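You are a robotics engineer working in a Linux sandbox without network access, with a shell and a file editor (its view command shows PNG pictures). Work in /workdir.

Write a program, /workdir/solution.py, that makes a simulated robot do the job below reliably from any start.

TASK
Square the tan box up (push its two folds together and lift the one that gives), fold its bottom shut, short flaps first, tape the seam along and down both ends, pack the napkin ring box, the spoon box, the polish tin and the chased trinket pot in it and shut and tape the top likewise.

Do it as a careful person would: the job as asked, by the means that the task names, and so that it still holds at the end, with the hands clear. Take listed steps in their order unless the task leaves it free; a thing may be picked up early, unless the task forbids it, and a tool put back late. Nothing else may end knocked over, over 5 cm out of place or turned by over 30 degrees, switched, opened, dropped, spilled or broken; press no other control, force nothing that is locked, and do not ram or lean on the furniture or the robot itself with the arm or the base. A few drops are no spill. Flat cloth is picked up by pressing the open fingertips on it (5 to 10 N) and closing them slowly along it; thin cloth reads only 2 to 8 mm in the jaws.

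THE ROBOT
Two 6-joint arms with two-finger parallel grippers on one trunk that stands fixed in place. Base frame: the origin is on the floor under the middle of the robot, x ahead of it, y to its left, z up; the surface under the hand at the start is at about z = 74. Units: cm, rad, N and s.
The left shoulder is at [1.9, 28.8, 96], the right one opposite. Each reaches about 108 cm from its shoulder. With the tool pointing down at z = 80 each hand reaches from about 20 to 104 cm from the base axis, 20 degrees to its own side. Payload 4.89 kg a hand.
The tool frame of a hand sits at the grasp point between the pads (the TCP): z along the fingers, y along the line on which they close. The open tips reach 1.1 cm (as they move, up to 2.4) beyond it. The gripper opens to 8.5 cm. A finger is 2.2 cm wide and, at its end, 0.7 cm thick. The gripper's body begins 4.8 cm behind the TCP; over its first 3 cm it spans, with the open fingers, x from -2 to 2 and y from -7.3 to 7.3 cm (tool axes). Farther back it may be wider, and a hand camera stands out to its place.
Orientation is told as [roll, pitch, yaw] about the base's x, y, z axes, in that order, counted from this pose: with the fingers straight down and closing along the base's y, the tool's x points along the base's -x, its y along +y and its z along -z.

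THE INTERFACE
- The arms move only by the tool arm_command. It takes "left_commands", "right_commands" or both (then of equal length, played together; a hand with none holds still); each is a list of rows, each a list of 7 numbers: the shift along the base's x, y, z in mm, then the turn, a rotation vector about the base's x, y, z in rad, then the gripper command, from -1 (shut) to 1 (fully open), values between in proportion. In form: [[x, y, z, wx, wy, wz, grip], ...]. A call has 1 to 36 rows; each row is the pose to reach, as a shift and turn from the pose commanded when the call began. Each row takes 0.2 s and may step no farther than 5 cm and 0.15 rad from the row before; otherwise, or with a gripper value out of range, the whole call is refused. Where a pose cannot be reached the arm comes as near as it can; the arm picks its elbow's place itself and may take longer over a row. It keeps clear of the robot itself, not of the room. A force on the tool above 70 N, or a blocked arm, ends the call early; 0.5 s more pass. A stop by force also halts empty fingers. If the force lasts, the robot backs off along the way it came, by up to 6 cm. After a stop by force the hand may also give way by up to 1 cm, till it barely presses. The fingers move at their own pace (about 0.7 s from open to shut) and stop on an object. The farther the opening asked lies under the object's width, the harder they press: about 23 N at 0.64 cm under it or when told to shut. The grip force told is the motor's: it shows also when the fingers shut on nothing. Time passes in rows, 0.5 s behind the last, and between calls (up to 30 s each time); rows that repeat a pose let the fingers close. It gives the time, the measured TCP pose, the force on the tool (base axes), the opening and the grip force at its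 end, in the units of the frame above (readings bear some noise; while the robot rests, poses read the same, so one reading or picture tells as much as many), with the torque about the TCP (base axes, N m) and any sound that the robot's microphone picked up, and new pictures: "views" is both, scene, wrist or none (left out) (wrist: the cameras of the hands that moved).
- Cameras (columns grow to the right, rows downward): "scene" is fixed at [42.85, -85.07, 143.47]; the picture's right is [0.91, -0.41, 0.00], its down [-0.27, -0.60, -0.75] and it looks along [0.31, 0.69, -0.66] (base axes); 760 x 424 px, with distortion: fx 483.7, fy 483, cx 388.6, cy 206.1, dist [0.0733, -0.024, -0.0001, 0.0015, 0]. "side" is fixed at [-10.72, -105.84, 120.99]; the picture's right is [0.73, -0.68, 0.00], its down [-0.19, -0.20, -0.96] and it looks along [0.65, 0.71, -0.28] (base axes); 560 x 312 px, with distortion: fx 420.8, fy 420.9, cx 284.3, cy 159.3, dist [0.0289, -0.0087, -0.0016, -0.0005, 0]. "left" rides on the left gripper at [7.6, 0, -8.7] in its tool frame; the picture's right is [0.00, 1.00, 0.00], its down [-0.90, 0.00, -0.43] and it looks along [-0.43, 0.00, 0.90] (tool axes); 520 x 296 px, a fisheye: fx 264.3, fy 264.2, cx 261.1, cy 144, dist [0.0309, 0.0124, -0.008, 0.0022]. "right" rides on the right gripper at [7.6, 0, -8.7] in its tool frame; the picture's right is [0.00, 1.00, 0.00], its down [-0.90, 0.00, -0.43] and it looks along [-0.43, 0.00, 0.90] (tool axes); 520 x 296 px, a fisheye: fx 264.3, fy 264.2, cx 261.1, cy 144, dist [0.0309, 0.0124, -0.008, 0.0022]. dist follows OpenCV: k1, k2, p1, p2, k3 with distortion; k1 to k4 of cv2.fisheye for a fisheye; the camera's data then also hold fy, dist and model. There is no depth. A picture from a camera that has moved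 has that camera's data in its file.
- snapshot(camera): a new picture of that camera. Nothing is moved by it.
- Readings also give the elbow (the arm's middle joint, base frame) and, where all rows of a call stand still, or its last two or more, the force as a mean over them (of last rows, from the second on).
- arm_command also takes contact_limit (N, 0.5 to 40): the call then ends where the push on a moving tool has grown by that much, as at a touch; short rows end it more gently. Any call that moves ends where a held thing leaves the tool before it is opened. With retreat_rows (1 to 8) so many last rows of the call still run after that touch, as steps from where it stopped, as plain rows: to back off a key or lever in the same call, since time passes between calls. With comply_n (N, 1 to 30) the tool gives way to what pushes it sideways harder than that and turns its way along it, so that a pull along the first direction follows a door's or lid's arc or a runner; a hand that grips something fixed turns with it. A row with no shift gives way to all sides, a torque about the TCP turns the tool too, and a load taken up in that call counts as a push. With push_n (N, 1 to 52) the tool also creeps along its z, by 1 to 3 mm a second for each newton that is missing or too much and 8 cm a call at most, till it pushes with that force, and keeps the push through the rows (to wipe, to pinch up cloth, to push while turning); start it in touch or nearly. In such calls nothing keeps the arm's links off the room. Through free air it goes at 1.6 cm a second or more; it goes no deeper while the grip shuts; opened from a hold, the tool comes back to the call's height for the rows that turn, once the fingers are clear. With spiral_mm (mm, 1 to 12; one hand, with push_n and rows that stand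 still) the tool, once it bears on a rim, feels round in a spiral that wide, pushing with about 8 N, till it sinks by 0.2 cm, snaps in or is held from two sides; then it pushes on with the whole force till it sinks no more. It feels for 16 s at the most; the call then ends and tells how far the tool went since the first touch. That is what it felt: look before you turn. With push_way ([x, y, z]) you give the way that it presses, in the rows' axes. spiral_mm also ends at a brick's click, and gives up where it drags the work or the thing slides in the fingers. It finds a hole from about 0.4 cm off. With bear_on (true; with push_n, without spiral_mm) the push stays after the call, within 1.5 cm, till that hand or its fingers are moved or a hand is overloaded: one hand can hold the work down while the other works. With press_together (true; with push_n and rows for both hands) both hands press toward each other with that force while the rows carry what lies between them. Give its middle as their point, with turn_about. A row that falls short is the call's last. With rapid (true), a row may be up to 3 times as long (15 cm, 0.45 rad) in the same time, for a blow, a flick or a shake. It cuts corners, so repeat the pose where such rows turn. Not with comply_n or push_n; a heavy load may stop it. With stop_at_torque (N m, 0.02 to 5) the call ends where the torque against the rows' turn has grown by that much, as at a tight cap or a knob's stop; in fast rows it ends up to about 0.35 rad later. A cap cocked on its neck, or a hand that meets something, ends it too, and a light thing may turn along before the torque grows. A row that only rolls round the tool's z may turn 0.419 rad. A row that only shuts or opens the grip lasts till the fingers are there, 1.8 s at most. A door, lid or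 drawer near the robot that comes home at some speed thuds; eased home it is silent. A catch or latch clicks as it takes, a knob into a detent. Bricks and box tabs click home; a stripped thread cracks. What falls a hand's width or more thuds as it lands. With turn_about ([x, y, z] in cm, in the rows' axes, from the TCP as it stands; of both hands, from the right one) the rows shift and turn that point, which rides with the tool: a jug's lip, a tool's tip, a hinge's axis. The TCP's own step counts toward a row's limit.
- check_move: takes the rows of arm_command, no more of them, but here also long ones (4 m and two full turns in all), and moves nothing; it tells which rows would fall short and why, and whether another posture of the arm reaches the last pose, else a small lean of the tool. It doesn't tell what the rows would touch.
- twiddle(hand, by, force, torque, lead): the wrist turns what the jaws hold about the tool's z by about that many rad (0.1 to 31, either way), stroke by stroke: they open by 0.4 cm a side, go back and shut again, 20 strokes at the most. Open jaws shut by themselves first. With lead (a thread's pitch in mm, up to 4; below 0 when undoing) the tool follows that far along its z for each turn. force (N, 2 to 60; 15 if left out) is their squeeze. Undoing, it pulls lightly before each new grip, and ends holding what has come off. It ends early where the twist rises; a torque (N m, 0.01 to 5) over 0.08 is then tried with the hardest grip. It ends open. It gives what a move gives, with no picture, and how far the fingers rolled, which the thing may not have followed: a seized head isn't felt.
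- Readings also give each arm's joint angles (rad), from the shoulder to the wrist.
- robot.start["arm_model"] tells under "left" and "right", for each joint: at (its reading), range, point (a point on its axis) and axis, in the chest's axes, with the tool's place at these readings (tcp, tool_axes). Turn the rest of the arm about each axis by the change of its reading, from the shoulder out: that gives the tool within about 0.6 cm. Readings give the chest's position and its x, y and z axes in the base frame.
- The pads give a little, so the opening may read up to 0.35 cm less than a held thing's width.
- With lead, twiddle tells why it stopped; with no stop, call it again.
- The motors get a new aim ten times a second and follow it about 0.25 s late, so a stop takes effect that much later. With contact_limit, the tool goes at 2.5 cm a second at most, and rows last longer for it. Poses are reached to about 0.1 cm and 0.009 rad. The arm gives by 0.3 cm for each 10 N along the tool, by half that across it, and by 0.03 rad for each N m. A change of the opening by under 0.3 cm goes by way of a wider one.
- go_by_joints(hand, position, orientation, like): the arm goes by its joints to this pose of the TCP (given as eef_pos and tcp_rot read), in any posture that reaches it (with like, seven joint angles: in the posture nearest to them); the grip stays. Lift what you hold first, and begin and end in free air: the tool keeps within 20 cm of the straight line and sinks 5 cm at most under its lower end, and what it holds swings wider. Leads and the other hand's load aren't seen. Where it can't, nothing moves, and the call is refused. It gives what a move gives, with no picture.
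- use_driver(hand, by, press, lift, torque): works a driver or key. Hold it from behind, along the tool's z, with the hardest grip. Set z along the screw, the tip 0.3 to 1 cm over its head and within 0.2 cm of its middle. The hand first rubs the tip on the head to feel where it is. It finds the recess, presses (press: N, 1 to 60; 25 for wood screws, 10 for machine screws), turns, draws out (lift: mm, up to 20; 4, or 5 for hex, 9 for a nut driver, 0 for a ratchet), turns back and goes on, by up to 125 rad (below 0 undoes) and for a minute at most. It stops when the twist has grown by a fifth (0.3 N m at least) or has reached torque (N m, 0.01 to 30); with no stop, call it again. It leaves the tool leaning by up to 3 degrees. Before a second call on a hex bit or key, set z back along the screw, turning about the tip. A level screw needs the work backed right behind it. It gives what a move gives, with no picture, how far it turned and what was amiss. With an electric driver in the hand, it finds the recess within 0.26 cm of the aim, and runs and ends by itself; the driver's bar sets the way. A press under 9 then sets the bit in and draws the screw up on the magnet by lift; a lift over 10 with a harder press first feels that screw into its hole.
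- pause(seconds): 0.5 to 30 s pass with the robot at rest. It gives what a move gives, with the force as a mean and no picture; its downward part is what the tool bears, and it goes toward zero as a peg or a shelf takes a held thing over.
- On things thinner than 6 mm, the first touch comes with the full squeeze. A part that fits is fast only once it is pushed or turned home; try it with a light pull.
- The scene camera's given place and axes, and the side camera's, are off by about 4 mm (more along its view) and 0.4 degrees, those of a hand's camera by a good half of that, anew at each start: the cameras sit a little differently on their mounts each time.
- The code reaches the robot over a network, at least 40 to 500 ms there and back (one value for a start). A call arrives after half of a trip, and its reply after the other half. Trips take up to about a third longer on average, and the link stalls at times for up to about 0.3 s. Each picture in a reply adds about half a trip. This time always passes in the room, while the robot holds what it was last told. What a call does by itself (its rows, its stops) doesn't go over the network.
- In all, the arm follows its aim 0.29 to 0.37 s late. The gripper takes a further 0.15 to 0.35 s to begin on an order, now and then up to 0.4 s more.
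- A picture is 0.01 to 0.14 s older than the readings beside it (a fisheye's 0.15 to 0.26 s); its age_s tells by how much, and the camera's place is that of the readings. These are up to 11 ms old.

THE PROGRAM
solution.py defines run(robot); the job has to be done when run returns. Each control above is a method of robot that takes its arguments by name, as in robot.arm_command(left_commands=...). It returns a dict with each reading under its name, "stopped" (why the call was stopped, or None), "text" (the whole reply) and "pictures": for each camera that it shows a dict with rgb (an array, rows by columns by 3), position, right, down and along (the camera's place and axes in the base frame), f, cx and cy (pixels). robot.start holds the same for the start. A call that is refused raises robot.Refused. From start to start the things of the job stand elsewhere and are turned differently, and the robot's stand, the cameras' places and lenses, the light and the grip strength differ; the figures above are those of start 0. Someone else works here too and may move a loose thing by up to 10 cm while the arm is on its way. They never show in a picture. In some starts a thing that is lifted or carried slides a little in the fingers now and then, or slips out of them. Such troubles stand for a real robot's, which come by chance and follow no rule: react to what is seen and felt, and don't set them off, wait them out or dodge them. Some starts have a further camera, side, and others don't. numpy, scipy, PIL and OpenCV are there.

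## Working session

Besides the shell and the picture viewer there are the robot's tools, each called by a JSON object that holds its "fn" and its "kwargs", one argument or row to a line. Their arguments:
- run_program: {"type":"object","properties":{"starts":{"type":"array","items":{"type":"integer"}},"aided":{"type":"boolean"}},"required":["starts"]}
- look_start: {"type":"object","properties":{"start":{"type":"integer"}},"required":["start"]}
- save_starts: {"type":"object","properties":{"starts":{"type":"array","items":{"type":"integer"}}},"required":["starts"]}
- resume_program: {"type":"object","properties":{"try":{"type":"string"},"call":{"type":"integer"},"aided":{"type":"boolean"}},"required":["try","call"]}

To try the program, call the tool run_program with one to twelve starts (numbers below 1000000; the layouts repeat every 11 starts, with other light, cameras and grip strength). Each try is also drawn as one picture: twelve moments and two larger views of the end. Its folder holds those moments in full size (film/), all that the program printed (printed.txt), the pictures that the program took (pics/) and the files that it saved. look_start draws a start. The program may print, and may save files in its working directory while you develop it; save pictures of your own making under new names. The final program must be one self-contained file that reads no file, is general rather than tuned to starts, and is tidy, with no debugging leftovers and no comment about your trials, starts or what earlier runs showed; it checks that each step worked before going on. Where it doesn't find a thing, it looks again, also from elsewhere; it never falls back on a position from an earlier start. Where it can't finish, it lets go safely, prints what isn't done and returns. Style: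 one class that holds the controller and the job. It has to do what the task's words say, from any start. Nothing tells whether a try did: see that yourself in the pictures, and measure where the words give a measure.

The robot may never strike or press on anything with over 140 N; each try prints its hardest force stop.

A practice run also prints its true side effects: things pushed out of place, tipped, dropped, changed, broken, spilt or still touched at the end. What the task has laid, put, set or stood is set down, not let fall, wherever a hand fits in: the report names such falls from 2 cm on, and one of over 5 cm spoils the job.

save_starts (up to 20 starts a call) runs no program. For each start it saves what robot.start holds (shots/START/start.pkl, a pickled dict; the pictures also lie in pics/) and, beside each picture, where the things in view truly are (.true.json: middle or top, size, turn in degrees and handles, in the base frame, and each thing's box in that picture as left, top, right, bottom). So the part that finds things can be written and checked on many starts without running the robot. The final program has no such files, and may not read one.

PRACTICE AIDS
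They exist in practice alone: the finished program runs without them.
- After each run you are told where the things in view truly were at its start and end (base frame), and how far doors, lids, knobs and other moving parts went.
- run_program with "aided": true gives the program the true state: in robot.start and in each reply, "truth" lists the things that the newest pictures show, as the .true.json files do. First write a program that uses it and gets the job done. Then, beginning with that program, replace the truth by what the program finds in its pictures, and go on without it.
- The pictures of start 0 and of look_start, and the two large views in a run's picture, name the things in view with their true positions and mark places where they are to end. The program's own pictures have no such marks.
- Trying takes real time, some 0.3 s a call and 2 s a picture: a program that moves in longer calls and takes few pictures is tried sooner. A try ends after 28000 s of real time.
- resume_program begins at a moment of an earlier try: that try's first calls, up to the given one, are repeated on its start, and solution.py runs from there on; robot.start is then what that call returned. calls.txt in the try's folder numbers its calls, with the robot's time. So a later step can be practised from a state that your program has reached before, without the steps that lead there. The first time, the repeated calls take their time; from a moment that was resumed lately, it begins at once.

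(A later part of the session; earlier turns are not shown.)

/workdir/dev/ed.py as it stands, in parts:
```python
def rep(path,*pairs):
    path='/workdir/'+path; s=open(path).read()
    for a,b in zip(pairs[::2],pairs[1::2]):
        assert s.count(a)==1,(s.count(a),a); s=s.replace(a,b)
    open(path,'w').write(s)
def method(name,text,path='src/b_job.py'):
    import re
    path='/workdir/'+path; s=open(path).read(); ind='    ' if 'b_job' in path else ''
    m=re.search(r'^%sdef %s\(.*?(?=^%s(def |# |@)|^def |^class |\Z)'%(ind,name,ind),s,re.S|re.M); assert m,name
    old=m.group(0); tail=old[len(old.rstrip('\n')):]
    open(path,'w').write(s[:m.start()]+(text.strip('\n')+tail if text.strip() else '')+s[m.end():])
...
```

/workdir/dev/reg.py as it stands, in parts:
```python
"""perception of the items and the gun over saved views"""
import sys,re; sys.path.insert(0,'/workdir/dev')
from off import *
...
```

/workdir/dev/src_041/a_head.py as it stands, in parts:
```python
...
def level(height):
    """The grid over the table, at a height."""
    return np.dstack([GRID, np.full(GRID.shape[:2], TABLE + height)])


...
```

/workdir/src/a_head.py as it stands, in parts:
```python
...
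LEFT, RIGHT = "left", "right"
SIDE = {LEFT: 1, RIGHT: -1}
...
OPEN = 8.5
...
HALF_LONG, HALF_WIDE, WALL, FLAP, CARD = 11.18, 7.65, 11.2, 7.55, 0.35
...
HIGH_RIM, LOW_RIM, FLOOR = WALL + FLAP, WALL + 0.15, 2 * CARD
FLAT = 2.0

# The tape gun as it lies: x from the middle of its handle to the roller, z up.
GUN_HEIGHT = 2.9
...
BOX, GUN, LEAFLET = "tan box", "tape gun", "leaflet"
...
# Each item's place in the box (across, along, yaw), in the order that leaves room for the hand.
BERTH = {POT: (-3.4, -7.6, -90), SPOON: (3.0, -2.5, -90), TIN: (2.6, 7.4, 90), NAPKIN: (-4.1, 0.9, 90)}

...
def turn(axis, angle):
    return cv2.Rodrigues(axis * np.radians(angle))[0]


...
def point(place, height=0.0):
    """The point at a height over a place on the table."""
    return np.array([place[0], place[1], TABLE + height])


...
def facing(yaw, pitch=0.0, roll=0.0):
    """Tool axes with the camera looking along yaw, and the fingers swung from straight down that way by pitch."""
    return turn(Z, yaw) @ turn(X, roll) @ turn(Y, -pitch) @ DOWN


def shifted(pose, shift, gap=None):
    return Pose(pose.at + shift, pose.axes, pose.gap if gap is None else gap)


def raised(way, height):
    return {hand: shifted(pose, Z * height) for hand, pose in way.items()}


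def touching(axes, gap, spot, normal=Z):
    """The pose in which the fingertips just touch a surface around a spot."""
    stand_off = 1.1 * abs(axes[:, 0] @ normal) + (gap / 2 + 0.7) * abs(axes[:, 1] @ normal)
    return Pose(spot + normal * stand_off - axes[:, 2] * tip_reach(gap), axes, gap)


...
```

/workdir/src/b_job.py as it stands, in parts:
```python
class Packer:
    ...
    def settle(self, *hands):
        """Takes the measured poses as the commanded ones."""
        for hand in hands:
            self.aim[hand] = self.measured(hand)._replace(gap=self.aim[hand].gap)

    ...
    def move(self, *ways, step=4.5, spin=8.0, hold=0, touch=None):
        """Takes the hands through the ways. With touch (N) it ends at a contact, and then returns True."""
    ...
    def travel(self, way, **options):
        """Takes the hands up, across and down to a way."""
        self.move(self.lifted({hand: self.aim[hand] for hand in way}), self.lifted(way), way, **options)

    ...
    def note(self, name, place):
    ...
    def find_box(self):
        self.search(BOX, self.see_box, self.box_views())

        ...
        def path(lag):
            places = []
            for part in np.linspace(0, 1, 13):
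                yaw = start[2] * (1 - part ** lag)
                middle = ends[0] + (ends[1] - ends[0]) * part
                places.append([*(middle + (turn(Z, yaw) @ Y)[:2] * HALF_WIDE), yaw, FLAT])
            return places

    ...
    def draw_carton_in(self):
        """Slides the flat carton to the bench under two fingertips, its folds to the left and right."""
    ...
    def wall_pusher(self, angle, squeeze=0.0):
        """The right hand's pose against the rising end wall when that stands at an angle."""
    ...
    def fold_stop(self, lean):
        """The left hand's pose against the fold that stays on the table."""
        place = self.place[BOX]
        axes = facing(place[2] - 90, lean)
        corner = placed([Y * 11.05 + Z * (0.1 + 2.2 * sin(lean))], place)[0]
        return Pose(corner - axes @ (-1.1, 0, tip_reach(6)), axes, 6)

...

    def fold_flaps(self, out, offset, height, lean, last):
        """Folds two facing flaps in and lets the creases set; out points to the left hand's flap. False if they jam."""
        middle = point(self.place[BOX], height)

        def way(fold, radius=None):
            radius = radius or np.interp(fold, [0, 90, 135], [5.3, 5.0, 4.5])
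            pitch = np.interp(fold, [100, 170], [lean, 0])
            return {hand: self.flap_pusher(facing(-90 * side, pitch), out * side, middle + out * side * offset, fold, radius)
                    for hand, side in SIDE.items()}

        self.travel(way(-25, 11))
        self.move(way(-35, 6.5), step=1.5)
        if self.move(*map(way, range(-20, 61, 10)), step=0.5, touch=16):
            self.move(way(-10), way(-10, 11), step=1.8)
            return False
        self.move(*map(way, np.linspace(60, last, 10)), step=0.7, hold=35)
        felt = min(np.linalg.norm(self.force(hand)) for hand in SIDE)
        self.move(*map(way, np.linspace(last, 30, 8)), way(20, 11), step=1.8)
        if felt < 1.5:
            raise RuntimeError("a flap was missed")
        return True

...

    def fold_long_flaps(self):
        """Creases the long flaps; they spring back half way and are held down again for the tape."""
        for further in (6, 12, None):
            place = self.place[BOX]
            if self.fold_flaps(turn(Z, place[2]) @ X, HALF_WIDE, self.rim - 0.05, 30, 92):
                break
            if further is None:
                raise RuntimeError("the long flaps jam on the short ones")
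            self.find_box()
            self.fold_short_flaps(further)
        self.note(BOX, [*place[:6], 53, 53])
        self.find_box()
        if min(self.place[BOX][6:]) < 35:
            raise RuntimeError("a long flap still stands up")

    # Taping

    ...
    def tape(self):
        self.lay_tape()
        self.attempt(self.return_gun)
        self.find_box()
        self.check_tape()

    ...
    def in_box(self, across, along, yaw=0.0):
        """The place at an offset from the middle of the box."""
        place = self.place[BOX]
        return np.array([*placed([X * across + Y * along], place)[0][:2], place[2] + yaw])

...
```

```bash
cd /workdir && sed -n 800,1080p src/b_job.py; cat src/c_dev.py; cat dev/build.py; cat dev/ed.py
```

```text
        for _ in range(6):
            planned = plan()[0]
            self.travel({RIGHT: shifted(planned, Z * 10, 7)}, hold=2)
            if not self.see_gun(self.look(RIGHT)):
                self.find_gun()
                continue
            pose, *onward = plan()
            if np.linalg.norm(pose.at - planned.at) > 2 or sweep(RIGHT, planned, pose)[1] > 20:
                continue
            self.move({RIGHT: shifted(pose, Z * 4.5)})
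            if self.move({RIGHT: pose}, step=0.5, touch=6):
                continue
            self.move({RIGHT: pose._replace(gap=0)}, hold=3)
            self.grip, gap = GUN_GRIP, self.measured(RIGHT).gap
            if onward and gap > 1.7:
                self.right_gun([pose, *onward])
            elif 1.7 < gap < 2.8 and self.see_grip([0.3, 0.2, 0.3, 0]):
                self.held[RIGHT] = GUN
                return
            else:
                self.move({RIGHT: pose}, hold=1)
        raise RuntimeError("the fingers miss the tape gun")

    def carry_gun(self, goal):
        """Takes the gun to a pose, close above the table, and turns it over well clear of the box."""
        now = self.aim[RIGHT]
        aside = self.upright_gun(point(self.bench - Y * 38))
        ways = [{RIGHT: self.gun_above(now, 5)}]
        for start, end in ((now, aside), (aside, goal)):
            between, angle = sweep(RIGHT, start, end)
            count = int(max(angle / 7.5, np.linalg.norm((end.at - start.at)[:2]) / 3)) + 2
            ways += [{RIGHT: self.gun_above(between(part), 5)} for part in np.linspace(0, 1, count)[1:]]
        self.move(*ways, step=3.5, hold=2)
        self.check_hold()

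    def put_gun_back(self):
        if self.aim[RIGHT].at[2] > TABLE + 18:
            height = np.vstack(self.shape[BOX])[:, 2].max() - TABLE + 4
            past = self.upright_gun(point(self.in_box(0, -HALF_LONG - 6)))
            self.move(*({RIGHT: self.gun_above(pose, height)} for pose in (self.aim[RIGHT], past)), step=3.5)
        pose = self.gun_pose(point(self.gun_home, GUN_HEIGHT), turn(Z, self.gun_home[2]))
        self.carry_gun(pose)
        self.move({RIGHT: shifted(pose, Z * 1.5)}, step=2)
        self.move({RIGHT: pose}, step=0.4, touch=8)
        del self.held[RIGHT]
        self.note(GUN, self.gun_home)
        self.let_go_of_gun(Z)

    def return_gun(self):
        """Lays the gun back where it was found, and anew if it has slid in the fingers on the way."""
        for _ in range(3):
            if RIGHT not in self.held:
                self.take_gun()
            self.put_gun_back()
            if not self.see_gun(self.look(RIGHT)):
                self.find_gun()
            off = self.place[GUN] - self.gun_home
            if np.hypot(*off[:2]) < 2.5 and cos(off[2]) > cos(10):
                return
        raise RuntimeError("the tape gun is not back in its place")

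    def lay_tape(self):
        """Runs the gun up one end, along the seam and down the other, while the left hand holds the flaps shut."""
        place = self.place[BOX]
        top, along = point(place, self.rim + 0.05), turn(Z, place[2]) @ Y
        near, far = top - along * HALF_LONG, top + along * HALF_LONG
        start, end = near - Z * TAPE_TAIL, far - Z * TAPE_TAIL
        offset = np.zeros(3)

        def roller(spot, slope, lean, force):
            """The way that presses the roller on a spot; the slope is -90 on the first end, 0 on top, then 90."""
            normal, lever = Z * cos(slope) + along * sin(slope), spot - self.upright_gun(spot, lean).at
            give = GIVE * normal + GUN_TWIST * np.cross(np.cross(lever, normal), lever)
            return {RIGHT: self.upright_gun(spot + offset + normal * ROLLER_RADIUS - force * give, lean)}

        def roll(*stations):
            """Rolls through (spot, slope, lean) stations, and corrects the offset by the force that is felt."""
            for spot, slope, lean in stations:
                normal, force = Z * cos(slope) + along * sin(slope), {0: 8.5, 90: 6}.get(abs(slope), 5)
                for _ in range(6):
                    self.move(roller(spot, slope, lean, force), step=0.6, hold=2)
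                    self.check_hold()
                    felt = np.linalg.norm(self.force(RIGHT) - weight)
                    if felt > 2:
                        break
                    offset[:] -= normal * 0.25
                if not 2 < felt < 24:
                    raise RuntimeError("the roller does not run on the box")
                error = (self.aim[RIGHT].at - roller(spot, slope, lean, felt)[RIGHT].at) @ normal
                offset[:] += normal * np.clip(0.7 * error, 0 if slope % 90 else -0.3, 0.4)

        straddle = touching(facing(place[2] - 90, 45), 6.5, top + along * 7)
        self.travel({LEFT: shifted(straddle, Z * 7)})
        self.move({LEFT: straddle}, step=0.8)
        self.press({LEFT: straddle}, 25)
        self.take_gun()
        self.bear([LEFT], 25)
        self.carry_gun(self.upright_gun(start - along * 4))
        self.move({RIGHT: self.upright_gun(start - along * 2)}, step=2, hold=3)
        weight = self.force(RIGHT)
        if not self.see_grip([0.4, 0.2, 0, 3]) or weight[2] > -2:
            raise RuntimeError("the tape gun has slid in the fingers")
        roll(*((near - Z * down, -90, 0) for down in (TAPE_TAIL, TAPE_TAIL, 3, 0.6)))
        roll(*((near + along * run, slope, 0) for run, slope in ((0.15, -65), (0.35, -40), (0.65, -20), (1.2, 0))))
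        roll((top - along * 8.5, 0, 3), (top - along * 6, 0, 8), (top - along * 3, 0, 15))
        beside = touching(facing(place[2] - 156, 50), 0, top + turn(Z, place[2]) @ X * 5.8)
        self.move({LEFT: shifted(straddle, Z * 0.2, OPEN)}, {LEFT: shifted(straddle, Z * 5, OPEN)}, step=1)
        self.move({LEFT: shifted(beside, Z * 5 + along * 3)}, {LEFT: shifted(beside, Z)})
        self.press({LEFT: beside}, 25)
        roll(*((top + along * run, 0, 15 + (run + 3) * 3.2) for run in (-3, 0, 3.5, 7, 10.3)))
        self.move(*(roller(far + (along * 0.5 - Z * 0.3) * sin(slope), slope, 60 + slope / 18, force)
                    for slope, force in ((20, 4), (40, 2), (60, 1), (80, 1))),
                  roller(far + along * 0.4 - Z * 1.2, 90, 65, 1), step=0.4)
        roll(*((far - Z * down, 90, 65) for down in (1.7, 3.3, TAPE_TAIL)))
        self.heard = ""
        for lean in (55, 46, 40, 36, 32, 28):
            if "snap" not in self.heard:
                roll((end, 90, lean))
        self.note(BOX, [*place[:3], 0, 90, 90, 90, 90])
        self.move({RIGHT: shifted(self.aim[RIGHT], along * 2.5)}, {RIGHT: self.upright_gun(far + along * 2.5 + Z * 3, 10)},
                  step=1.5)
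        self.move({LEFT: shifted(beside, Z * 3)}, step=1)

    def check_tape(self):
        """Looks at the seam and at both ends of the box."""
        place = self.place[BOX]
        way = {LEFT: lookout(point(self.in_box(0, 30), 42), place[2] - 90, 16),
               RIGHT: lookout(point(self.in_box(-19, -27), 42), place[2] + 55, 18)}
        self.travel(way, hold=2)
        views = self.look(*way)
        tails = [block([0], [side * (HALF_LONG + CARD / 2)], self.rim - np.arange(0.5, 4, 0.5)) for side in (1, -1)]
        seam = block([0], np.arange(-10, 11), [self.rim + CARD / 2])
        seen = [[sample(view, view.colours["orange"], line) for line in placed([seam, tail], place)]
                for view, tail in zip(views, tails)]
        if np.maximum(seen[0][0], seen[1][0]).mean() < 0.85 or min(tail.mean() for _, tail in seen) < 0.6:
            raise RuntimeError("the tape does not cover the seam and both ends")

    def tape(self):
        self.lay_tape()
        self.attempt(self.return_gun)
        self.find_box()
        self.check_tape()

    # Packing

    def in_box(self, across, along, yaw=0.0):
        """The place at an offset from the middle of the box."""
        place = self.place[BOX]
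        return np.array([*placed([X * across + Y * along], place)[0][:2], place[2] + yaw])

    def berth(self, name):
        """An item's place in the box, moved along if another lies in its way, and the hand's poses that lead there.

        The hand is nearly as wide as the box, so it leans to set an item down beside a wall.
        """
        across, own, yaw = BERTH[name]
        rim, solids = skin(item_parts(name), 2.0), self.obstacles(name, self.place[BOX])
        lean = turn(turn(Z, self.place[BOX][2]) @ Y, -15 if across > 0 else 21)
        choices = []
        for along in own + np.array([0, 0.7, -0.7, 1.4, -1.4, 2.1, -2.1, 3, -3]):
            place = self.in_box(across, along, yaw)
            upright = self.grip_pose(name, place, 0, PACKING_PITCH[name], 0)
            edge = point(self.in_box(across - np.sign(across) * SIZE[name][1] / 2, along), FLOOR)
            choices.append((place, self.approach(place, Pose(edge + lean @ (upright.at - edge), lean @ upright.axes, 0))))
        return next(((place, path) for place, path in choices if clearance(self.standing([rim], place)[0], solids) > -0.2
                     and has_room(LEFT, path, solids, -0.2)), choices[0])

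    def pack(self, name):
        """Carries an item in over the box's end and sets it down. One that fell in is taken out and packed anew."""
        for _ in range(3):
            if self.pick(name, True):
                break
            self.park(name)
        else:
            raise RuntimeError(f"there is no room to take the {name}")
        place, (entry, *path, pose) = self.berth(name)
        gate = shifted(entry, point(self.in_box(0, HALF_LONG + 9)) - point(entry.at))
        self.move(self.lifted({LEFT: self.aim[LEFT]}), {LEFT: gate}, {LEFT: entry}, step=3.5, hold=1)
        self.check_hold()
        self.settle(LEFT)
        if self.follow(path, step=0.5, spin=3, touch=10) and self.aim[LEFT].at[2] > pose.at[2] + 4.5:
            raise RuntimeError(f"the {name} does not go into the box")
        self.set_down(pose)
        self.note(name, place)
        self.withdraw(place)
        self.find_item(name)
        if not self.inside(self.place[name]):
            raise RuntimeError(f"the {name} is not in the box")
        self.packed.append(name)
        self.find_box()

    # The job

    def steps(self):
        closing = [("fold the short flaps of the {}", self.fold_short_flaps),
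                   ("turn the box for taping the {}", partial(self.swivel_box, TAPING_PLACE)),
                   ("fold the long flaps of the {}", self.fold_long_flaps),
                   ("tape the {}", self.tape)]
        return [("find the things", self.survey),
                ("make room", self.clear_bench),
                ("draw the carton in", self.draw_carton_in),
                ("open the carton", self.open_carton),
                ("square the carton up", self.square_carton),
                ("stand it bottom up", self.stand_bottom_up),
                *((text.format("bottom"), step) for text, step in closing),
                ("turn the box back", partial(self.swivel_box, 0)),
                ("lay the box on its side", self.lay_on_side),
                ("stand it top up", self.stand_top_up),
                *((f"pack the {name}", partial(self.pack, name)) for name in BERTH),
                *((text.format("top"), step) for text, step in closing)]

    def back_off(self):
        """Takes the hands off the work, puts down what they hold and takes them up and out of the way."""
        self.settle(*SIDE)
        self.check_hold()
        if RIGHT in self.held:
            self.put_gun_back()
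        for hand in SIDE:
            pose = self.aim[hand]
            if pose.at[2] < self.ceiling():
                away = Z if self.inside(pose.at) else -pose.axes[:, 2]
                self.move({hand: within_reach(hand, shifted(pose, away * 4))}, step=1)
        if LEFT in self.held:
            self.put_aside()
        self.travel(self.overviews(LEFT, RIGHT)[0], step=2.5)

    def take_stock(self):
        """Finds the box again, and whatever has slipped out of the fingers."""
        if self.bench is None:
            return
        if self.rim or self.place[BOX][3] > FLAT:
            self.find_box()
        for name in sorted(self.lost):
            if name == GUN:
                self.find_gun()
            else:
                self.find_item(name)

    def attempt(self, step):
        for tries in range(5):
            try:
                if tries:
                    self.back_off()
                    self.take_stock()
                return step()
            except (RuntimeError, self.robot.Refused) as trouble:
                self.troubles += 1
                if tries == 4 or self.troubles > 12:
                    raise
                print(f"Trying again, because {trouble}.")

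    def give_up(self):
        """Lets go safely, as far as the arms can."""
        for _ in range(3):
            try:
                return self.back_off()
            except (RuntimeError, self.robot.Refused) as trouble:
                print(f"While letting go: {trouble}.")

    def run(self):
        steps = self.steps()
        while steps:
            try:
                self.attempt(steps[0][1])
            except (RuntimeError, self.robot.Refused) as trouble:
                self.give_up()
                print(f"Stopped, because {trouble}. Not done: {', '.join(text for text, _ in steps)}.")
                return
            steps.pop(0)
        print("The box is packed, and taped at the bottom and the top.")


def run(robot):
    Packer(robot).run()


# ---- dev ----
import os, sys, pickle, time, traceback, inspect
np.set_printoptions(precision=2, suppress=True, linewidth=250)
def log(*a):
    with open('log.txt', 'a') as f: print(*a, file=f)
def where():
    return '/'.join(f.function for f in inspect.stack(0)[::-1] if f.function not in ('run','attempt','<module>','<lambda>','<listcomp>','move','view','where','look','go','_run_code','_run_module_as_main','search','match','note','call'))
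class Spy:
    def __init__(s, robot): s.r=robot; s.start=robot.start; s.Refused=robot.Refused; s.n=CALL0; s.T={}
    def __getattr__(s, name):
        def call(**k):
            s.last=getattr(s.r,name)(**k); s.n+=1; return s.last
        return call
class Dev(Packer):
    def __init__(s, robot):
        super().__init__(Spy(robot)); s.pics={}
    def move(s,*w,**k):
        try: return super().move(*w,**k)
        finally:
            r=s.reading; hs=[h for h in SIDE if any(h in x for x in w)]
            log(f"{s.robot.n} [{r['time']:.0f}] {where()}",*[f"{h[0]} {s.measured(h).at.round(1)} F{s.force(h).round(0).astype(int)} g{r[h+'_finger_gap']:.1f}" for h in hs],*[l[:150] for l in r['text'].split('\n')[1:] if not l.startswith(('left_','right_','chest','left joints','right joints','hardest press'))])
    def view(s,h):
        v=super().view(h); r=s.robot.last; n=f'v{s.robot.n:03d}_{h}'
        s.robot.T={t['name']:t for t in r.get('truth') or []}
        pickle.dump(dict(r=r,where=where(),pose=tuple(s.measured(h)),wood=s.wood[h],place=dict(s.place),rim=s.rim,packed=list(s.packed)),open(n+'.pkl','wb'))
        s.pics=dict(list(s.pics.items())[-2:])
        s.pics[id(v.free)]=(n,np.uint8(straightened(r['pictures'][h])[0][...,::-1]).copy(),v); cv2.imwrite(n+'.png',s.pics[id(v.free)][1])
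        return v
    def draw(s,proofs,parts,ok=True):
        for v,_ in proofs:
            n,im,_=s.pics[id(v.free)]; cv2.drawContours(im,cv2.findContours(outline(v,parts),cv2.RETR_LIST,cv2.CHAIN_APPROX_NONE)[0],-1,(0,255,255) if ok else (0,0,255),1); cv2.imwrite(n+'.png',im)
    def match(s,name,proofs,shape,guesses,steps,least=.55):
        p=fit(proofs,shape,guesses,steps); c=contrast(proofs,shape(p)); s.draw(proofs,shape(p),c>least)
        T=s.robot.T; t=T.get('blue '+name if name==GUN else name); tr=''
        if t and name!=BOX: tr=f"TRUE {(t['handles'][0] if name==GUN else t['centre'])} {t['yaw']} {t['tilt']}"
        if name==BOX and T:
            W={k.split()[2] if k!=BOX else 'front':np.array(v['centre']) for k,v in T.items() if k==BOX or k.endswith('wall')}
            mid=[(W[a]+W[b])/2 for a,b in(('front','back'),('left','right')) if a in W and b in W]
            tr=f"TRUE {mid[0] if mid and s.rim else W.get('front',W)} {t and t['yaw']+90} "+' '.join(k[8:].replace(' flap','').replace(' bottom','B').replace(' top','T').replace(' wall','W')+'=%g'%v['now'] for k,v in sorted(T.items()) if 'now' in v and abs(v['now'])>.5 and 'back wall' not in k)
        log(f'   SEE {name} {p} c={c:.2f}',tr)
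        if c>least: s.note(name,p); s.lost.discard(name)
        return c>least
    def see_grip(s,g):
        ok=super().see_grip(g); g=s.grip; pose=s.measured(RIGHT); axes=pose.axes@facing(180,-g[3]).T; v=list(s.pics.values())[-1][2]
        s.draw([(v,0)],[(q-g[:3])@axes.T+pose.at for q in gun_blue()]); t=s.robot.T.get('blue tape gun')
        log('   GRIP',g,*([axes.T@(np.array(x)-pose.at)+(g[0],0,.4) for x in (t['handles'][0],t['centre'])] if t else []),ok); return ok
    def steps(s):
        def go(i,text,f):
            st={k:v for k,v in s.__dict__.items() if k not in('robot','reading','pics')}; st['aim']={h:tuple(p) for h,p in s.aim.items()}
            if not os.path.exists(f'state{i}.pkl'): pickle.dump((s.robot.n,st),open(f'state{i}.pkl','wb'))
            log(f'=== step {i} {text} (call {s.robot.n}) {time.strftime("%H:%M:%S")}')
            try: f()
            except RuntimeError as e: log('!!! TROUBLE',e); raise
        S=super().steps()
        return [(t,partial(go,i,t,f if i<STOP else lambda:0)) for i,(t,f) in enumerate(S)][FIRST:STOP+1]
def run(robot):
    global CALL0
    CALL0=0
    if STATE: CALL0,st=pickle.load(open(STATE,'rb'))
    d=Dev(robot)
    if STATE: d.__dict__.update(st); d.aim={h:Pose(*p) for h,p in d.aim.items()}; d.gun_home=np.r_[d.gun_home,0][:4]; d.note(GUN,np.r_[d.place[GUN],0][:4])
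    if LOST:
        d.aim={h:d.measured(h) for h in SIDE}; d.lost={LOST}; d.robot.n=CALL; d.back_off(); d.take_stock()
    d.run()
"""build.py [final] | [stop] | [stop run step]"""
import sys,pickle,glob
a=sys.argv[1:]; s=open('/workdir/src/a_head.py').read()+open('/workdir/src/b_job.py').read()
if a[:1]!=['final']:
    stop=int(a[0]) if a else 99; st=None; first=0
    if len(a)>1:
        first=int(a[2]); st=glob.glob(f'/workdir/runs/{a[1]}*/state{first}.pkl')[0]; print('resume',st,'call',pickle.load(open(st,'rb'))[0])
    s+=open('/workdir/src/c_dev.py').read()+f'STOP,FIRST,STATE={stop},{first},{st!r}\nLOST,CALL={(a[3],int(a[4])) if a[3:] else (None,0)}\n'
open('/workdir/solution.py','w').write(s)
def rep(path,*pairs):
    path='/workdir/'+path; s=open(path).read()
    for a,b in zip(pairs[::2],pairs[1::2]):
        assert s.count(a)==1,(s.count(a),a); s=s.replace(a,b)
    open(path,'w').write(s)
def method(name,text,path='src/b_job.py'):
    import re
    path='/workdir/'+path; s=open(path).read(); ind='    ' if 'b_job' in path else ''
    m=re.search(r'^%sdef %s\(.*?(?=^%s(def |# |@)|^def |^class |\Z)'%(ind,name,ind),s,re.S|re.M); assert m,name
    old=m.group(0); tail=old[len(old.rstrip('\n')):]
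    open(path,'w').write(s[:m.start()]+(text.strip('\n')+tail if text.strip() else '')+s[m.end():])
B='src/b_job.py'; A='src/a_head.py'
```

```bash
cd /workdir && cp -r src dev/src_043 && cat > /tmp/e1.py <<'EOF'
import sys; sys.path.insert(0,'/workdir/dev')
from ed import *
method('open_carton','''
    def lift_fold(self, force):
        """Pushes the folds together with a force and lifts the right one, or lays it back if the carton stays flat."""
        def way(angle):
            return {LEFT: self.fold_stop(np.clip((angle - 40) / 2, 0, 22)),
                    RIGHT: self.wall_pusher(angle, squeeze * min(1, 5.5 / angle))}

        squeeze = 2.6
        self.move({RIGHT: self.wall_pusher(4, squeeze)}, step=0.15, hold=3)
        squeeze += np.clip((force + self.force(RIGHT)[1]) / FOLD_STIFFNESS, 0, 2.4)
        self.move(way(5), step=0.15, hold=3)
        self.move(*map(way, (6, 7, 9, 12, 15, 20, 30, 38)), step=0.6)
        if self.force(RIGHT)[1] < -25:
            self.move(*({RIGHT: self.wall_pusher(angle)} for angle in (20, 10, 2)), step=0.6)
        else:
            self.move(*map(way, (50, 60, 70, 83)), step=0.6)
            self.move(*({RIGHT: self.wall_pusher(angle)} for angle in (70, 55, 40, 25)), step=1.2)

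    def open_carton(self):
        """Pushes the two folds together and lifts the one that gives."""
        for force in (48, 55, 60):
            wide = {LEFT: shifted(self.fold_stop(0), Y * 1.3), RIGHT: self.wall_pusher(0, -1.3)}
            self.travel(raised(wide, 2.5), hold=1)
            self.settle(*SIDE)
            if self.move(wide, step=0.4, touch=8) and max(self.aim[hand].at[2] - wide[hand].at[2] for hand in SIDE) > 0.4:
                self.draw_carton_in()
                continue
            self.move({LEFT: self.fold_stop(0), RIGHT: self.wall_pusher(0)}, step=0.4)
            self.lift_fold(force)
            self.move({hand: shifted(self.aim[hand], Y * side + Z * 3) for hand, side in SIDE.items()})
            self.note(BOX, [*self.place[BOX][:3], 40])
            self.find_box()
            if self.place[BOX][3] > 25:
                return
            self.draw_carton_in()
        raise RuntimeError("the carton stays flat")
''')
rep(A,'FLAT = 2.0\n','FLAT = 2.0\nFOLD_STIFFNESS = 13.0\n')
EOF
python3 /tmp/e1.py; grep -n "open_carton" runs/043_start31*/log.txt | head -20; grep -n "open_carton" runs/043_start24*/log.txt | head -20;  python3 dev/build.py 5 043_start31 3; ls runs | tail -15
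```

```text
61:48 [102] open_carton/travel l [74.3  6.2 78.4] F[0 0 0] g6.0 r [ 74.5 -35.6  78.4] F[0 1 0] g6.0
62:49 [104] open_carton l [74.7  6.2 76.1] F[0 0 1] g6.0 r [ 74.6 -35.6  76. ] F[0 0 0] g6.0
63:50 [105] open_carton l [74.6  5.  76. ] F[ 1 -1  0] g6.0 r [ 74.6 -34.3  76. ] F[0 1 1] g6.0
64:51 [110] open_carton r [ 74.5 -32.8  76.7] F[  0 -33   0] g6.0
65:52 [117] open_carton l [74.9  7.5 76. ] F[-1  2 -1] g6.0 r [ 74.8 -29.7  88.2] F[ 1 -4  1] g6.0 stops so far: 1, the hardest at 75 N stopped in row 28 (right hand): the force on the tool passed its limit at 75 N (the readings are from after the stop); the commanded pose is now the m
70:55 [127] open_carton/travel l [74.4  6.1 78.6] F[0 0 0] g6.0 r [ 74.7 -35.7  78.2] F[-1  0  0] g6.0 stops so far: 1, the hardest at 75 N
71:56 [129] open_carton l [74.5  6.  75.9] F[0 0 0] g6.0 r [ 74.5 -35.6  76.1] F[0 0 1] g6.0 stops so far: 1, the hardest at 75 N
72:57 [131] open_carton l [74.5  4.7 75.9] F[0 0 1] g6.0 r [ 74.3 -34.4  76.2] F[ 1  0 -1] g6.0 stops so far: 1, the hardest at 75 N
73:58 [136] open_carton r [ 74.4 -31.7  76.8] F[0 0 0] g6.0 stops so far: 1, the hardest at 75 N
74:60 [145] open_carton l [74.5  5.3 76.2] F[0 0 1] g6.0 r [ 74.3 -21.   89.4] F[ 0  0 -1] g6.0 stops so far: 1, the hardest at 75 N
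75:61 [149] open_carton r [ 74.3 -32.9  80.9] F[0 1 1] g6.0 stops so far: 1, the hardest at 75 N
76:62 [150] open_carton l [74.5  6.2 79. ] F[0 0 1] g6.0 r [ 74.4 -33.9  83.9] F[0 0 0] g6.0 stops so far: 1, the hardest at 75 N
77:63 [153] open_carton/find_box/travel l [ 61.6  10.7 117.4] F[0 0 0] g8.5 r [ 61.8 -25.6 117.7] F[-1  0  1] g8.5 stops so far: 1, the hardest at 75 N
79:66 [156] open_carton/find_box/travel l [ 53.8  10.2 118.3] F[0 0 0] g8.5 r [ 53.7 -24.8 118. ] F[0 0 0] g8.5 stops so far: 1, the hardest at 75 N
81:69 [158] open_carton/find_box/travel l [ 67.8  11.2 116.5] F[0 0 0] g8.5 r [ 67.6 -25.9 116.8] F[0 0 0] g8.5 stops so far: 1, the hardest at 75 N
80:68 [144] open_carton/travel l [73.2  6.2 78.5] F[0 0 1] g6.0 r [ 73.5 -35.3  78.2] F[0 0 0] g6.0
81:69 [146] open_carton l [72.9  6.5 76. ] F[ 0 -1 -1] g6.0 r [ 73.4 -35.4  76.1] F[ 0  0 -1] g6.0
82:70 [147] open_carton l [73.   5.3 76. ] F[0 0 1] g6.0 r [ 73.4 -34.1  76.1] F[ 0 -1  0] g6.0
83:71 [152] open_carton r [ 73.4 -32.7  76.9] F[  1 -32   1] g6.0
84:73 [162] open_carton l [72.9  5.8 76.3] F[ 0  2 -2] g6.0 r [ 73.3 -20.8  89.5] F[ 0 -1  0] g6.0
85:74 [166] open_carton r [ 73.4 -32.8  81. ] F[ 0  0 -1] g6.0
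86:75 [166] open_carton l [72.9  7.  79.3] F[0 0 0] g6.0 r [ 73.3 -33.9  84. ] F[0 0 0] g6.0
87:76 [170] open_carton/find_box/travel l [ 60.2  11.3 117.4] F[0 0 0] g8.5 r [ 60.3 -25.2 117.8] F[-1  0  1] g8.5
resume /workdir/runs/043_start31/state3.pkl call 47
042_start20
042_start21
042_start23
043_start24
043_start25
043_start26
043_start27
043_start28
043_start29
043_start30
043_start31
043_start32
043_start33
044_start31
045_start31
```

{"fn": "resume_program", "kwargs": {
  "try": "043_start31",
  "call": 47,
  "aided": true
}}

```text
start 31: the program ran to its end; ended at 168 s after 25 calls; force stops 0; side effects: none; picture: runs/046_start31/film.png
truly, at the start (base frame, cm): tan box middle [81.5, -12.5, 74.2], turned -90.0 degrees; napkin ring box middle [92.8, 5.6, 76.2], turned -109.0 degrees; tan box inside top [76.5, -12.5, 81.8], turned -90.0 degrees; spoon box middle [73.9, 26.4, 75.3], turned 142.0 degrees; polish tin middle [85.1, 23.8, 75.5], turned 87.0 degrees; chased trinket pot middle [72.3, 2.1, 75.9], turned 171.0 degrees; tan box back bottom flap middle [72.1, -27.5, 75.1], turned to 0.0 degrees (shut 90.0, open 0.0); tan box right bottom flap middle [72.5, -31.0, 74.4], turned to -0.0 degrees (shut 90.0, open 0.0); tan box front bottom flap middle [72.1, -12.5, 74.2], turned to 0.0 degrees (shut 90.0, open 0.0); tan box back wall middle [81.5, -27.5, 75.1], turned to 178.0 degrees (shut 90.0, open 0.0); tan box right wall middle [81.5, -31.0, 74.4], turned to 2.0 degrees (shut 90.0, open 0.0); tan box left bottom flap middle [72.5, -9.0, 74.8], turned to 0.0 degrees (shut 90.0, open 0.0); tan box left wall middle [81.5, -9.0, 74.8], turned to 2.0 degrees (shut 90.0, open 0.0); tan box back top flap middle [90.9, -27.5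, 75.1], turned to 0.0 degrees (shut 90.0, open 0.0); tan box right top flap middle [90.5, -31.0, 74.4], turned to -0.0 degrees (shut 90.0, open 0.0); tan box front top flap middle [90.9, -12.5, 74.2], turned to 0.0 degrees (shut 90.0, open 0.0)
truly, at the end (base frame, cm): tan box middle [74.8, -6.8, 74.2], turned -89.0 degrees; napkin ring box middle [92.1, 17.8, 76.2], turned -140.0 degrees; tan box inside top [69.9, -6.9, 81.9], turned -89.0 degrees; spoon box middle [71.9, 30.4, 75.3], turned 143.0 degrees; polish tin middle [85.1, 23.8, 75.5], turned 87.0 degrees; chased trinket pot middle [71.8, 18.3, 75.9], turned -178.0 degrees; tan box back bottom flap middle [65.4, -6.9, 89.5], turned to 0.0 degrees (shut 90.0, open 0.0); tan box back wall middle [74.8, -6.8, 89.5], turned to 89.9 degrees (shut 90.0, open 0.0); tan box right bottom flap middle [66.0, -18.1, 81.9], turned to 0.0 degrees (shut 90.0, open 0.0); tan box left bottom flap middle [65.7, 4.3, 81.9], turned to 0.0 degrees (shut 90.0, open 0.0); tan box left wall middle [74.7, 4.4, 81.9], turned to 90.1 degrees (shut 90.0, open 0.0); tan box right wall middle [75.0, -18.0, 81.9], turned to 90.1 degrees (shut 90.0, open 0.0); tan box back top flap middle [84.2, -6.7, 89.5], turned to 0.0 degrees (shut 90.0, open 0.0); tan box left top flap middle [83.7, 4.5, 81.9], turned to 0.0 degrees (shut 90.0, open 0.0); tan box right top flap middle [84.0, -17.9, 81.8], turned to -0.0 degrees (shut 90.0, open 0.0)
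truly, parts that move: tan box back bottom flap turns from 90 (shut) to 0 (open) degrees: 0 at the start, 0 to 0 on the way, 0 at the end; tan box right bottom flap turns from 90 (shut) to 0 (open) degrees: -0 at the start, -0 to -0 on the way, 0 at the end; tan box front bottom flap turns from 90 (shut) to 0 (open) degrees: 0 at the start, -0.1 to 0.3 on the way, -0 at the end; tan box back wall turns from 90 (shut) to 0 (open) degrees: 178 at the start, 45 to 178 on the way, 89.9 at the end; tan box right wall turns from 90 (shut) to 0 (open) degrees: 2 at the start, 2 to 135 on the way, 90.1 at the end; tan box left bottom flap turns from 90 (shut) to 0 (open) degrees: 0 at the start, 0 to 0 on the way, 0 at the end; tan box left wall turns from 90 (shut) to 0 (open) degrees: 2 at the start, 2 to 135 on the way, 90.1 at the end; tan box back top flap turns from 90 (shut) to 0 (open) degrees: 0 at the start, 0 to 0 on the way, 0 at the end
The box is packed, and taped at the bottom and the top.
```

```bash
cd /workdir && head -14 runs/046_start31/log.txt; grep -n -A32 "step 19" runs/043_start28/log.txt | cut -c1-260 | head -50
```

```text
=== step 3 open the carton (call 47) 21:22:12
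48 [101] open_carton/travel l [74.3  6.1 78.4] F[ 0 -1  0] g6.0 r [ 74.4 -35.6  78.4] F[-1  1  0] g6.0
49 [104] open_carton l [74.6  6.3 76.1] F[0 0 0] g6.0 r [ 74.6 -35.6  76. ] F[0 0 0] g6.0
50 [105] open_carton l [74.6  5.  76.1] F[ 0  0 -1] g6.0 r [ 74.6 -34.3  76. ] F[ 1 -1  1] g6.0
51 [110] open_carton/lift_fold r [ 74.6 -32.8  76.8] F[  0 -32   1] g6.0
52 [113] open_carton/lift_fold l [74.8  6.7 76.1] F[-1 46  3] g6.0 r [ 74.6 -32.2  77.1] F[  0 -49   3] g6.0
53 [118] open_carton/lift_fold l [74.7  5.7 76. ] F[ 1 18  1] g6.0 r [ 74.7 -31.   84.1] F[  1 -15   7] g6.1
54 [123] open_carton/lift_fold l [74.7  5.7 76.3] F[ 0  1 -1] g6.0 r [ 74.5 -20.9  89.4] F[ 0 -2  1] g6.1
55 [127] open_carton/lift_fold r [ 74.6 -32.9  80.9] F[0 1 0] g6.1
56 [128] open_carton l [74.7  6.6 79.3] F[0 1 1] g6.0 r [ 74.6 -33.8  83.9] F[-1  0  0] g6.1
57 [131] open_carton/find_box/travel l [ 61.8  11.1 117.6] F[0 0 0] g8.5 r [ 61.9 -25.7 117.6] F[0 0 1] g8.5
   SEE tan box [75.05 -6.98  0.94 27.07] c=0.96 TRUE [74.7 -7.  74.2] 0.0 leftW=30.6 rightW=30.6
=== step 4 square the carton up (call 59) 21:22:56
60 [135] square_carton/travel l [58.1 -9.2 78.8] F[0 0 0] g0.0 r [ 75.3 -34.6  78.1] F[0 0 1] g6.0
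376:=== step 19 fold the long flaps of the top (call 365) 20:42:27
377-366 [1030] fold_long_flaps/fold_flaps/travel l [81.7  4.9 96.7] F[ 0 -1  0] g0.0 r [ 64.9 -19.2  96.8] F[0 0 0] g0.0
378-367 [1032] fold_long_flaps/fold_flaps l [81.1  4.1 91.9] F[ 1  0 -1] g0.0 r [ 65.5 -18.2  92. ] F[0 0 0] g0.0
379-368 [1037] fold_long_flaps/fold_flaps l [77.5 -0.5 92.7] F[ 4  5 -2] g0.0 r [ 69.2 -13.6  92.6] F[-5 -5  1] g0.0 stopped in row 19 (right hand): the force on the tool changed by as much as was asked; the commanded pose now lies on the row's line, as far al
380-369 [1039] fold_long_flaps/fold_flaps l [79.8  2.6 98.1] F[-1  0  1] g0.0 r [ 66.5 -16.9  98.2] F[0 0 0] g0.0
381-370 [1042] fold_long_flaps/find_box/travel l [ 60.2  11.1 117.5] F[-1  0  0] g8.5 r [ 60.5 -25.4 117.7] F[0 0 0] g8.5
382-   SEE tan box [73.16 -7.12 50.88  0.   88.   88.    2.44  6.22] c=0.92 TRUE [72.8 -7.2 79.7] 52.0 backT=8.2 frontT=2.1 leftT=80.8 leftW=89.2 rightT=87.9 rightW=89.2
383-373 [1046] fold_long_flaps/fold_short_flaps/fold_flaps/travel l [59.9  4.5 96.7] F[0 1 0] g0.0 r [ 86.4 -18.7  96.6] F[ 0 -1  0] g0.0
384-374 [1048] fold_long_flaps/fold_short_flaps/fold_flaps l [60.8  3.8 91.8] F[0 0 0] g0.0 r [ 85.6 -18.   91.7] F[1 0 0] g0.0
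385-375 [1054] fold_long_flaps/fold_short_flaps/fold_flaps l [67.8 -1.9 90.3] F[-1  0  0] g0.0 r [ 78.6 -12.3  90.1] F[ 0 -1  0] g0.0
386-377 [1066] fold_long_flaps/fold_short_flaps/fold_flaps l [67.2 -2.1 84.6] F[ 10 -10  10] g0.0 r [ 79.2 -12.2  84.1] F[-9  3 10] g0.0
387-378 [1070] fold_long_flaps/fold_short_flaps/fold_flaps l [66.6 -1.  98.1] F[0 0 0] g0.0 r [ 79.7 -13.3  97.9] F[0 0 0] g0.0
388-379 [1073] fold_long_flaps/fold_short_flaps/find_box/travel l [ 60.4  11.1 117.6] F[0 0 0] g8.5 r [ 60.4 -25.4 117.5] F[-1  0  0] g8.5
389-   SEE tan box [73.13 -7.13 51.37  0.   88.   88.    1.36  4.31] c=0.93 TRUE [72.8 -7.2 79.7] 52.0 backT=5.8 frontT=1.1 leftT=81.5 leftW=89.2 rightT=89.1 rightW=89.2
390-382 [1077] fold_long_flaps/fold_flaps/travel l [81.5  4.8 96.7] F[ 0 -1  0] g0.0 r [ 64.5 -18.9  96.7] F[0 0 0] g0.0
391-383 [1079] fold_long_flaps/fold_flaps l [80.8  4.  91.9] F[0 0 1] g0.0 r [ 65.2 -18.1  91.8] F[0 0 1] g0.0
392-384 [1084] fold_long_flaps/fold_flaps l [77.3 -0.6 92.6] F[4 3 0] g0.0 r [ 69.1 -13.4  92.4] F[-4 -4  0] g0.0 stopped in row 20 (right hand): the force on the tool changed by as much as was asked; the commanded pose now lies on the row's line, as far along
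393-385 [1086] fold_long_flaps/fold_flaps l [79.8  2.6 98. ] F[ 0  0 -1] g0.0 r [ 66.3 -16.8  98. ] F[-1  0 -1] g0.0
394-386 [1089] fold_long_flaps/find_box/travel l [ 60.2  11.2 117.6] F[-1  0  0] g8.5 r [ 60.4 -25.2 117.6] F[0 0 0] g8.6
395-   SEE tan box [73.07 -7.21 51.09  0.   88.   88.    3.96  7.62] c=0.92 TRUE [72.75 -7.35 79.7 ] 52.0 backT=9.7 frontT=3.5 leftT=81.5 leftW=89.2 rightT=89.1 rightW=89.2
396-389 [1093] fold_long_flaps/fold_short_flaps/fold_flaps/travel l [59.8  4.3 96.6] F[-1  0  0] g0.0 r [ 86.3 -18.8  96.6] F[1 0 0] g0.0
397-390 [1095] fold_long_flaps/fold_short_flaps/fold_flaps l [60.6  3.5 91.7] F[-1  1  0] g0.0 r [ 85.6 -18.1  91.8] F[0 0 0] g0.0
398-391 [1101] fold_long_flaps/fold_short_flaps/fold_flaps l [67.6 -2.1 90.2] F[1 0 1] g0.0 r [ 78.5 -12.4  90.2] F[0 0 0] g0.0
399-393 [1114] fold_long_flaps/fold_short_flaps/fold_flaps l [67.1 -2.4 84.5] F[ 18 -14  13] g0.0 r [ 79.2 -12.3  84.2] F[-17   7  14] g0.0
400-394 [1118] fold_long_flaps/fold_short_flaps/fold_flaps l [66.4 -1.2 97.9] F[0 1 0] g0.0 r [ 79.7 -13.4  98. ] F[1 0 1] g0.0
401-395 [1121] fold_long_flaps/fold_short_flaps/find_box/travel l [ 60.4  11.  117.6] F[0 0 0] g8.5 r [ 60.4 -25.6 117.5] F[-1  0  0] g8.5
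402-   SEE tan box [73.09 -7.19 51.94  0.   88.   88.    1.87  4.78] c=0.92 TRUE [72.7  -7.25 79.7 ] 52.0 backT=6.2 frontT=2.1 leftT=81.8 leftW=89.2 rightT=89.3 rightW=89.2
403-398 [1125] fold_long_flaps/fold_flaps/travel l [81.3  4.7 96.7] F[0 0 0] g0.0 r [ 64.5 -19.   96.8] F[-1  0 -1] g0.0
404-399 [1127] fold_long_flaps/fold_flaps l [80.8  3.8 91.7] F[ 0  1 -1] g0.0 r [ 65.3 -18.2  92. ] F[ 1  0 -1] g0.0
405-400 [1131] fold_long_flaps/fold_flaps l [77.1 -0.7 92.6] F[ 5  4 -1] g0.0 r [ 69.  -13.4  92.6] F[-5 -4  0] g0.0 stopped in row 20 (right hand): the force on the tool changed by as much as was asked; the commanded pose now lies on the row's line, as far al
406-401 [1134] fold_long_flaps/fold_flaps l [79.8  2.5 98. ] F[0 0 0] g0.0 r [ 66.3 -16.9  98.1] F[ 0  0 -1] g0.0
407-!!! TROUBLE the long flaps jam on the short ones
408-402 [1135] back_off l [ 79.8   4.6 101.4] F[-1  0 -1] g0.0
--
413:=== step 19 fold the long flaps of the top (call 407) 20:45:54
414-408 [1149] fold_long_flaps/fold_flaps/travel l [81.5  4.6 96.8] F[1 1 0] g0.0 r [ 64.4 -19.5  96.8] F[1 0 1] g0.0
415-409 [1150] fold_long_flaps/fold_flaps l [80.7  3.7 92. ] F[1 0 1] g0.0 r [ 65.  -18.7  91.9] F[0 1 0] g0.0
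416-410 [1155] fold_long_flaps/fold_flaps l [77.  -1.  92.6] F[ 3  4 -1] g0.0 r [ 69.  -13.6  92.5] F[-2 -4  0] g0.0 stopped in row 21 (right hand): the force on the tool changed by as much as was asked; the commanded pose now lies on the row's line, as far al
417-411 [1158] fold_long_flaps/fold_flaps l [79.6  2.2 98.1] F[-1  0  1] g0.0 r [ 66.1 -17.2  98. ] F[1 0 0] g0.0
418-412 [1161] fold_long_flaps/find_box/travel l [ 59.9  10.8 117.7] F[-1  0  0] g8.5 r [ 60.1 -25.6 117.6] F[0 0 0] g8.5
419-   SEE tan box [72.81 -7.47 51.89  0.   88.   88.    5.51  9.17] c=0.92 TRUE [72.45 -7.6  79.7 ] 53.0 backT=11.4 frontT=4.8 leftT=81.7 leftW=89.2 rightT=89.3 rightW=89.2
420-415 [1165] fold_long_flaps/fold_short_flaps/fold_flaps/travel l [59.3  3.8 96.4] F[1 0 0] g0.0 r [ 86.2 -18.7  96.5] F[0 0 0] g0.0
421-416 [1166] fold_long_flaps/fold_short_flaps/fold_flaps l [60.2  3.1 91.6] F[-1  0  0] g0.0 r [ 85.4 -18.1  91.7] F[0 0 0] g0.0
422-417 [1173] fold_long_flaps/fold_short_flaps/fold_flaps l [67.4 -2.5 90.1] F[0 0 0] g0.0 r [ 78.3 -12.6  90.2] F[0 1 0] g0.0
423-419 [1185] fold_long_flaps/fold_short_flaps/fold_flaps l [66.9 -2.7 84.4] F[11 -8 11] g0.0 r [ 79.  -12.4  84.2] F[-7  4  9] g0.0
424-420 [1189] fold_long_flaps/fold_short_flaps/fold_flaps l [66.1 -1.6 97.8] F[0 0 0] g0.0 r [ 79.5 -13.5  97.9] F[ 0 -1  0] g0.0
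425-421 [1192] fold_long_flaps/fold_short_flaps/find_box/travel l [ 59.9  10.7 117.3] F[0 0 0] g8.5 r [ 60.  -25.8 117.4] F[-1  0  0] g8.5
426-   SEE tan box [72.79 -7.44 53.05  0.   88.   88.    3.3   6.25] c=0.92 TRUE [72.45 -7.6  79.7 ] 53.0 backT=7.8 frontT=2.1 leftT=81.8 leftW=89.2 rightT=89.3 rightW=89.2
427-424 [1196] fold_long_flaps/fold_flaps/travel l [81.1  4.6 96.8] F[1 0 0] g0.0 r [ 64.5 -19.6  96.8] F[0 0 0] g0.0
428-425 [1198] fold_long_flaps/fold_flaps l [80.4  3.8 92. ] F[0 0 0] g0.0 r [ 65.2 -18.7  91.9] F[1 0 0] g0.0
```

```bash
cd /workdir && cat > /tmp/e2.py <<'EOF'
import sys; sys.path.insert(0,'/workdir/dev')
from ed import *
rep(B,'''    def fold_flaps(self, out, offset, height, lean, last):
        """Folds two facing flaps in and lets the creases set; out points to the left hand's flap. False if they jam."""''',
'''    def fold_flaps(self, hands, out, offset, height, lean, last):
        """Folds facing flaps in and lets the creases set; out points to the left hand's flap. False if they jam."""''',
'''middle + out * side * offset, fold, radius)
                    for hand, side in SIDE.items()}''','''middle + out * side * offset, fold, radius)
                    for hand, side in SIDE.items() if hand in hands}''',
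'felt = min(np.linalg.norm(self.force(hand)) for hand in SIDE)','felt = min(np.linalg.norm(self.force(hand)) for hand in hands)')
method('fold_short_flaps','''
    def fold_short_flaps(self):
        """Bends the short flaps far in, so that they spring back to about level."""
        place = self.place[BOX]
        last = 154 if self.rim == HIGH_RIM else 150
        if not self.fold_flaps(SIDE, turn(Z, place[2]) @ Y, HALF_LONG, self.rim - 0.45, 20, last):
            raise RuntimeError("the short flaps jam")
        self.note(BOX, [*place[:4], 88, 88, *place[6:]])
        self.find_box()

    def pin_short_flaps(self):
        """Holds both short flaps level with the left hand's open fingers."""
        pin = {LEFT: touching(facing(self.place[BOX][2] - 180, 10), OPEN, point(self.in_box(3, 0), self.rim - 0.6))}
        self.travel(raised(pin, 3))
        self.move(pin, step=0.6)
''')
method('fold_long_flaps','''
    def fold_long_flaps(self):
        """Creases the long flaps; they spring back half way and are held down again for the tape."""
        def fold(*hands):
            return self.fold_flaps(hands, turn(Z, self.place[BOX][2]) @ X, HALF_WIDE, self.rim - 0.05, 30, 92)

        if not fold(LEFT, RIGHT):
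            self.find_box()
            self.pin_short_flaps()
            if not (fold(RIGHT) and fold(LEFT, RIGHT)):
                raise RuntimeError("the long flaps jam on the short ones")
        self.note(BOX, [*self.place[BOX][:6], 53, 53])
        self.find_box()
        if min(self.place[BOX][6:]) < 35:
            raise RuntimeError("a long flap still stands up")
''')
rep(A,'POT: (-3.4, -7.6, -90)','POT: (-3.4, -7.8, -90)','NAPKIN: (-4.1, 0.9, 90)','NAPKIN: (-4.1, 0.4, 90)')
EOF
python3 /tmp/e2.py; python3 dev/build.py 99 043_start28 19
```

```text
resume /workdir/runs/043_start28/state19.pkl call 365
```

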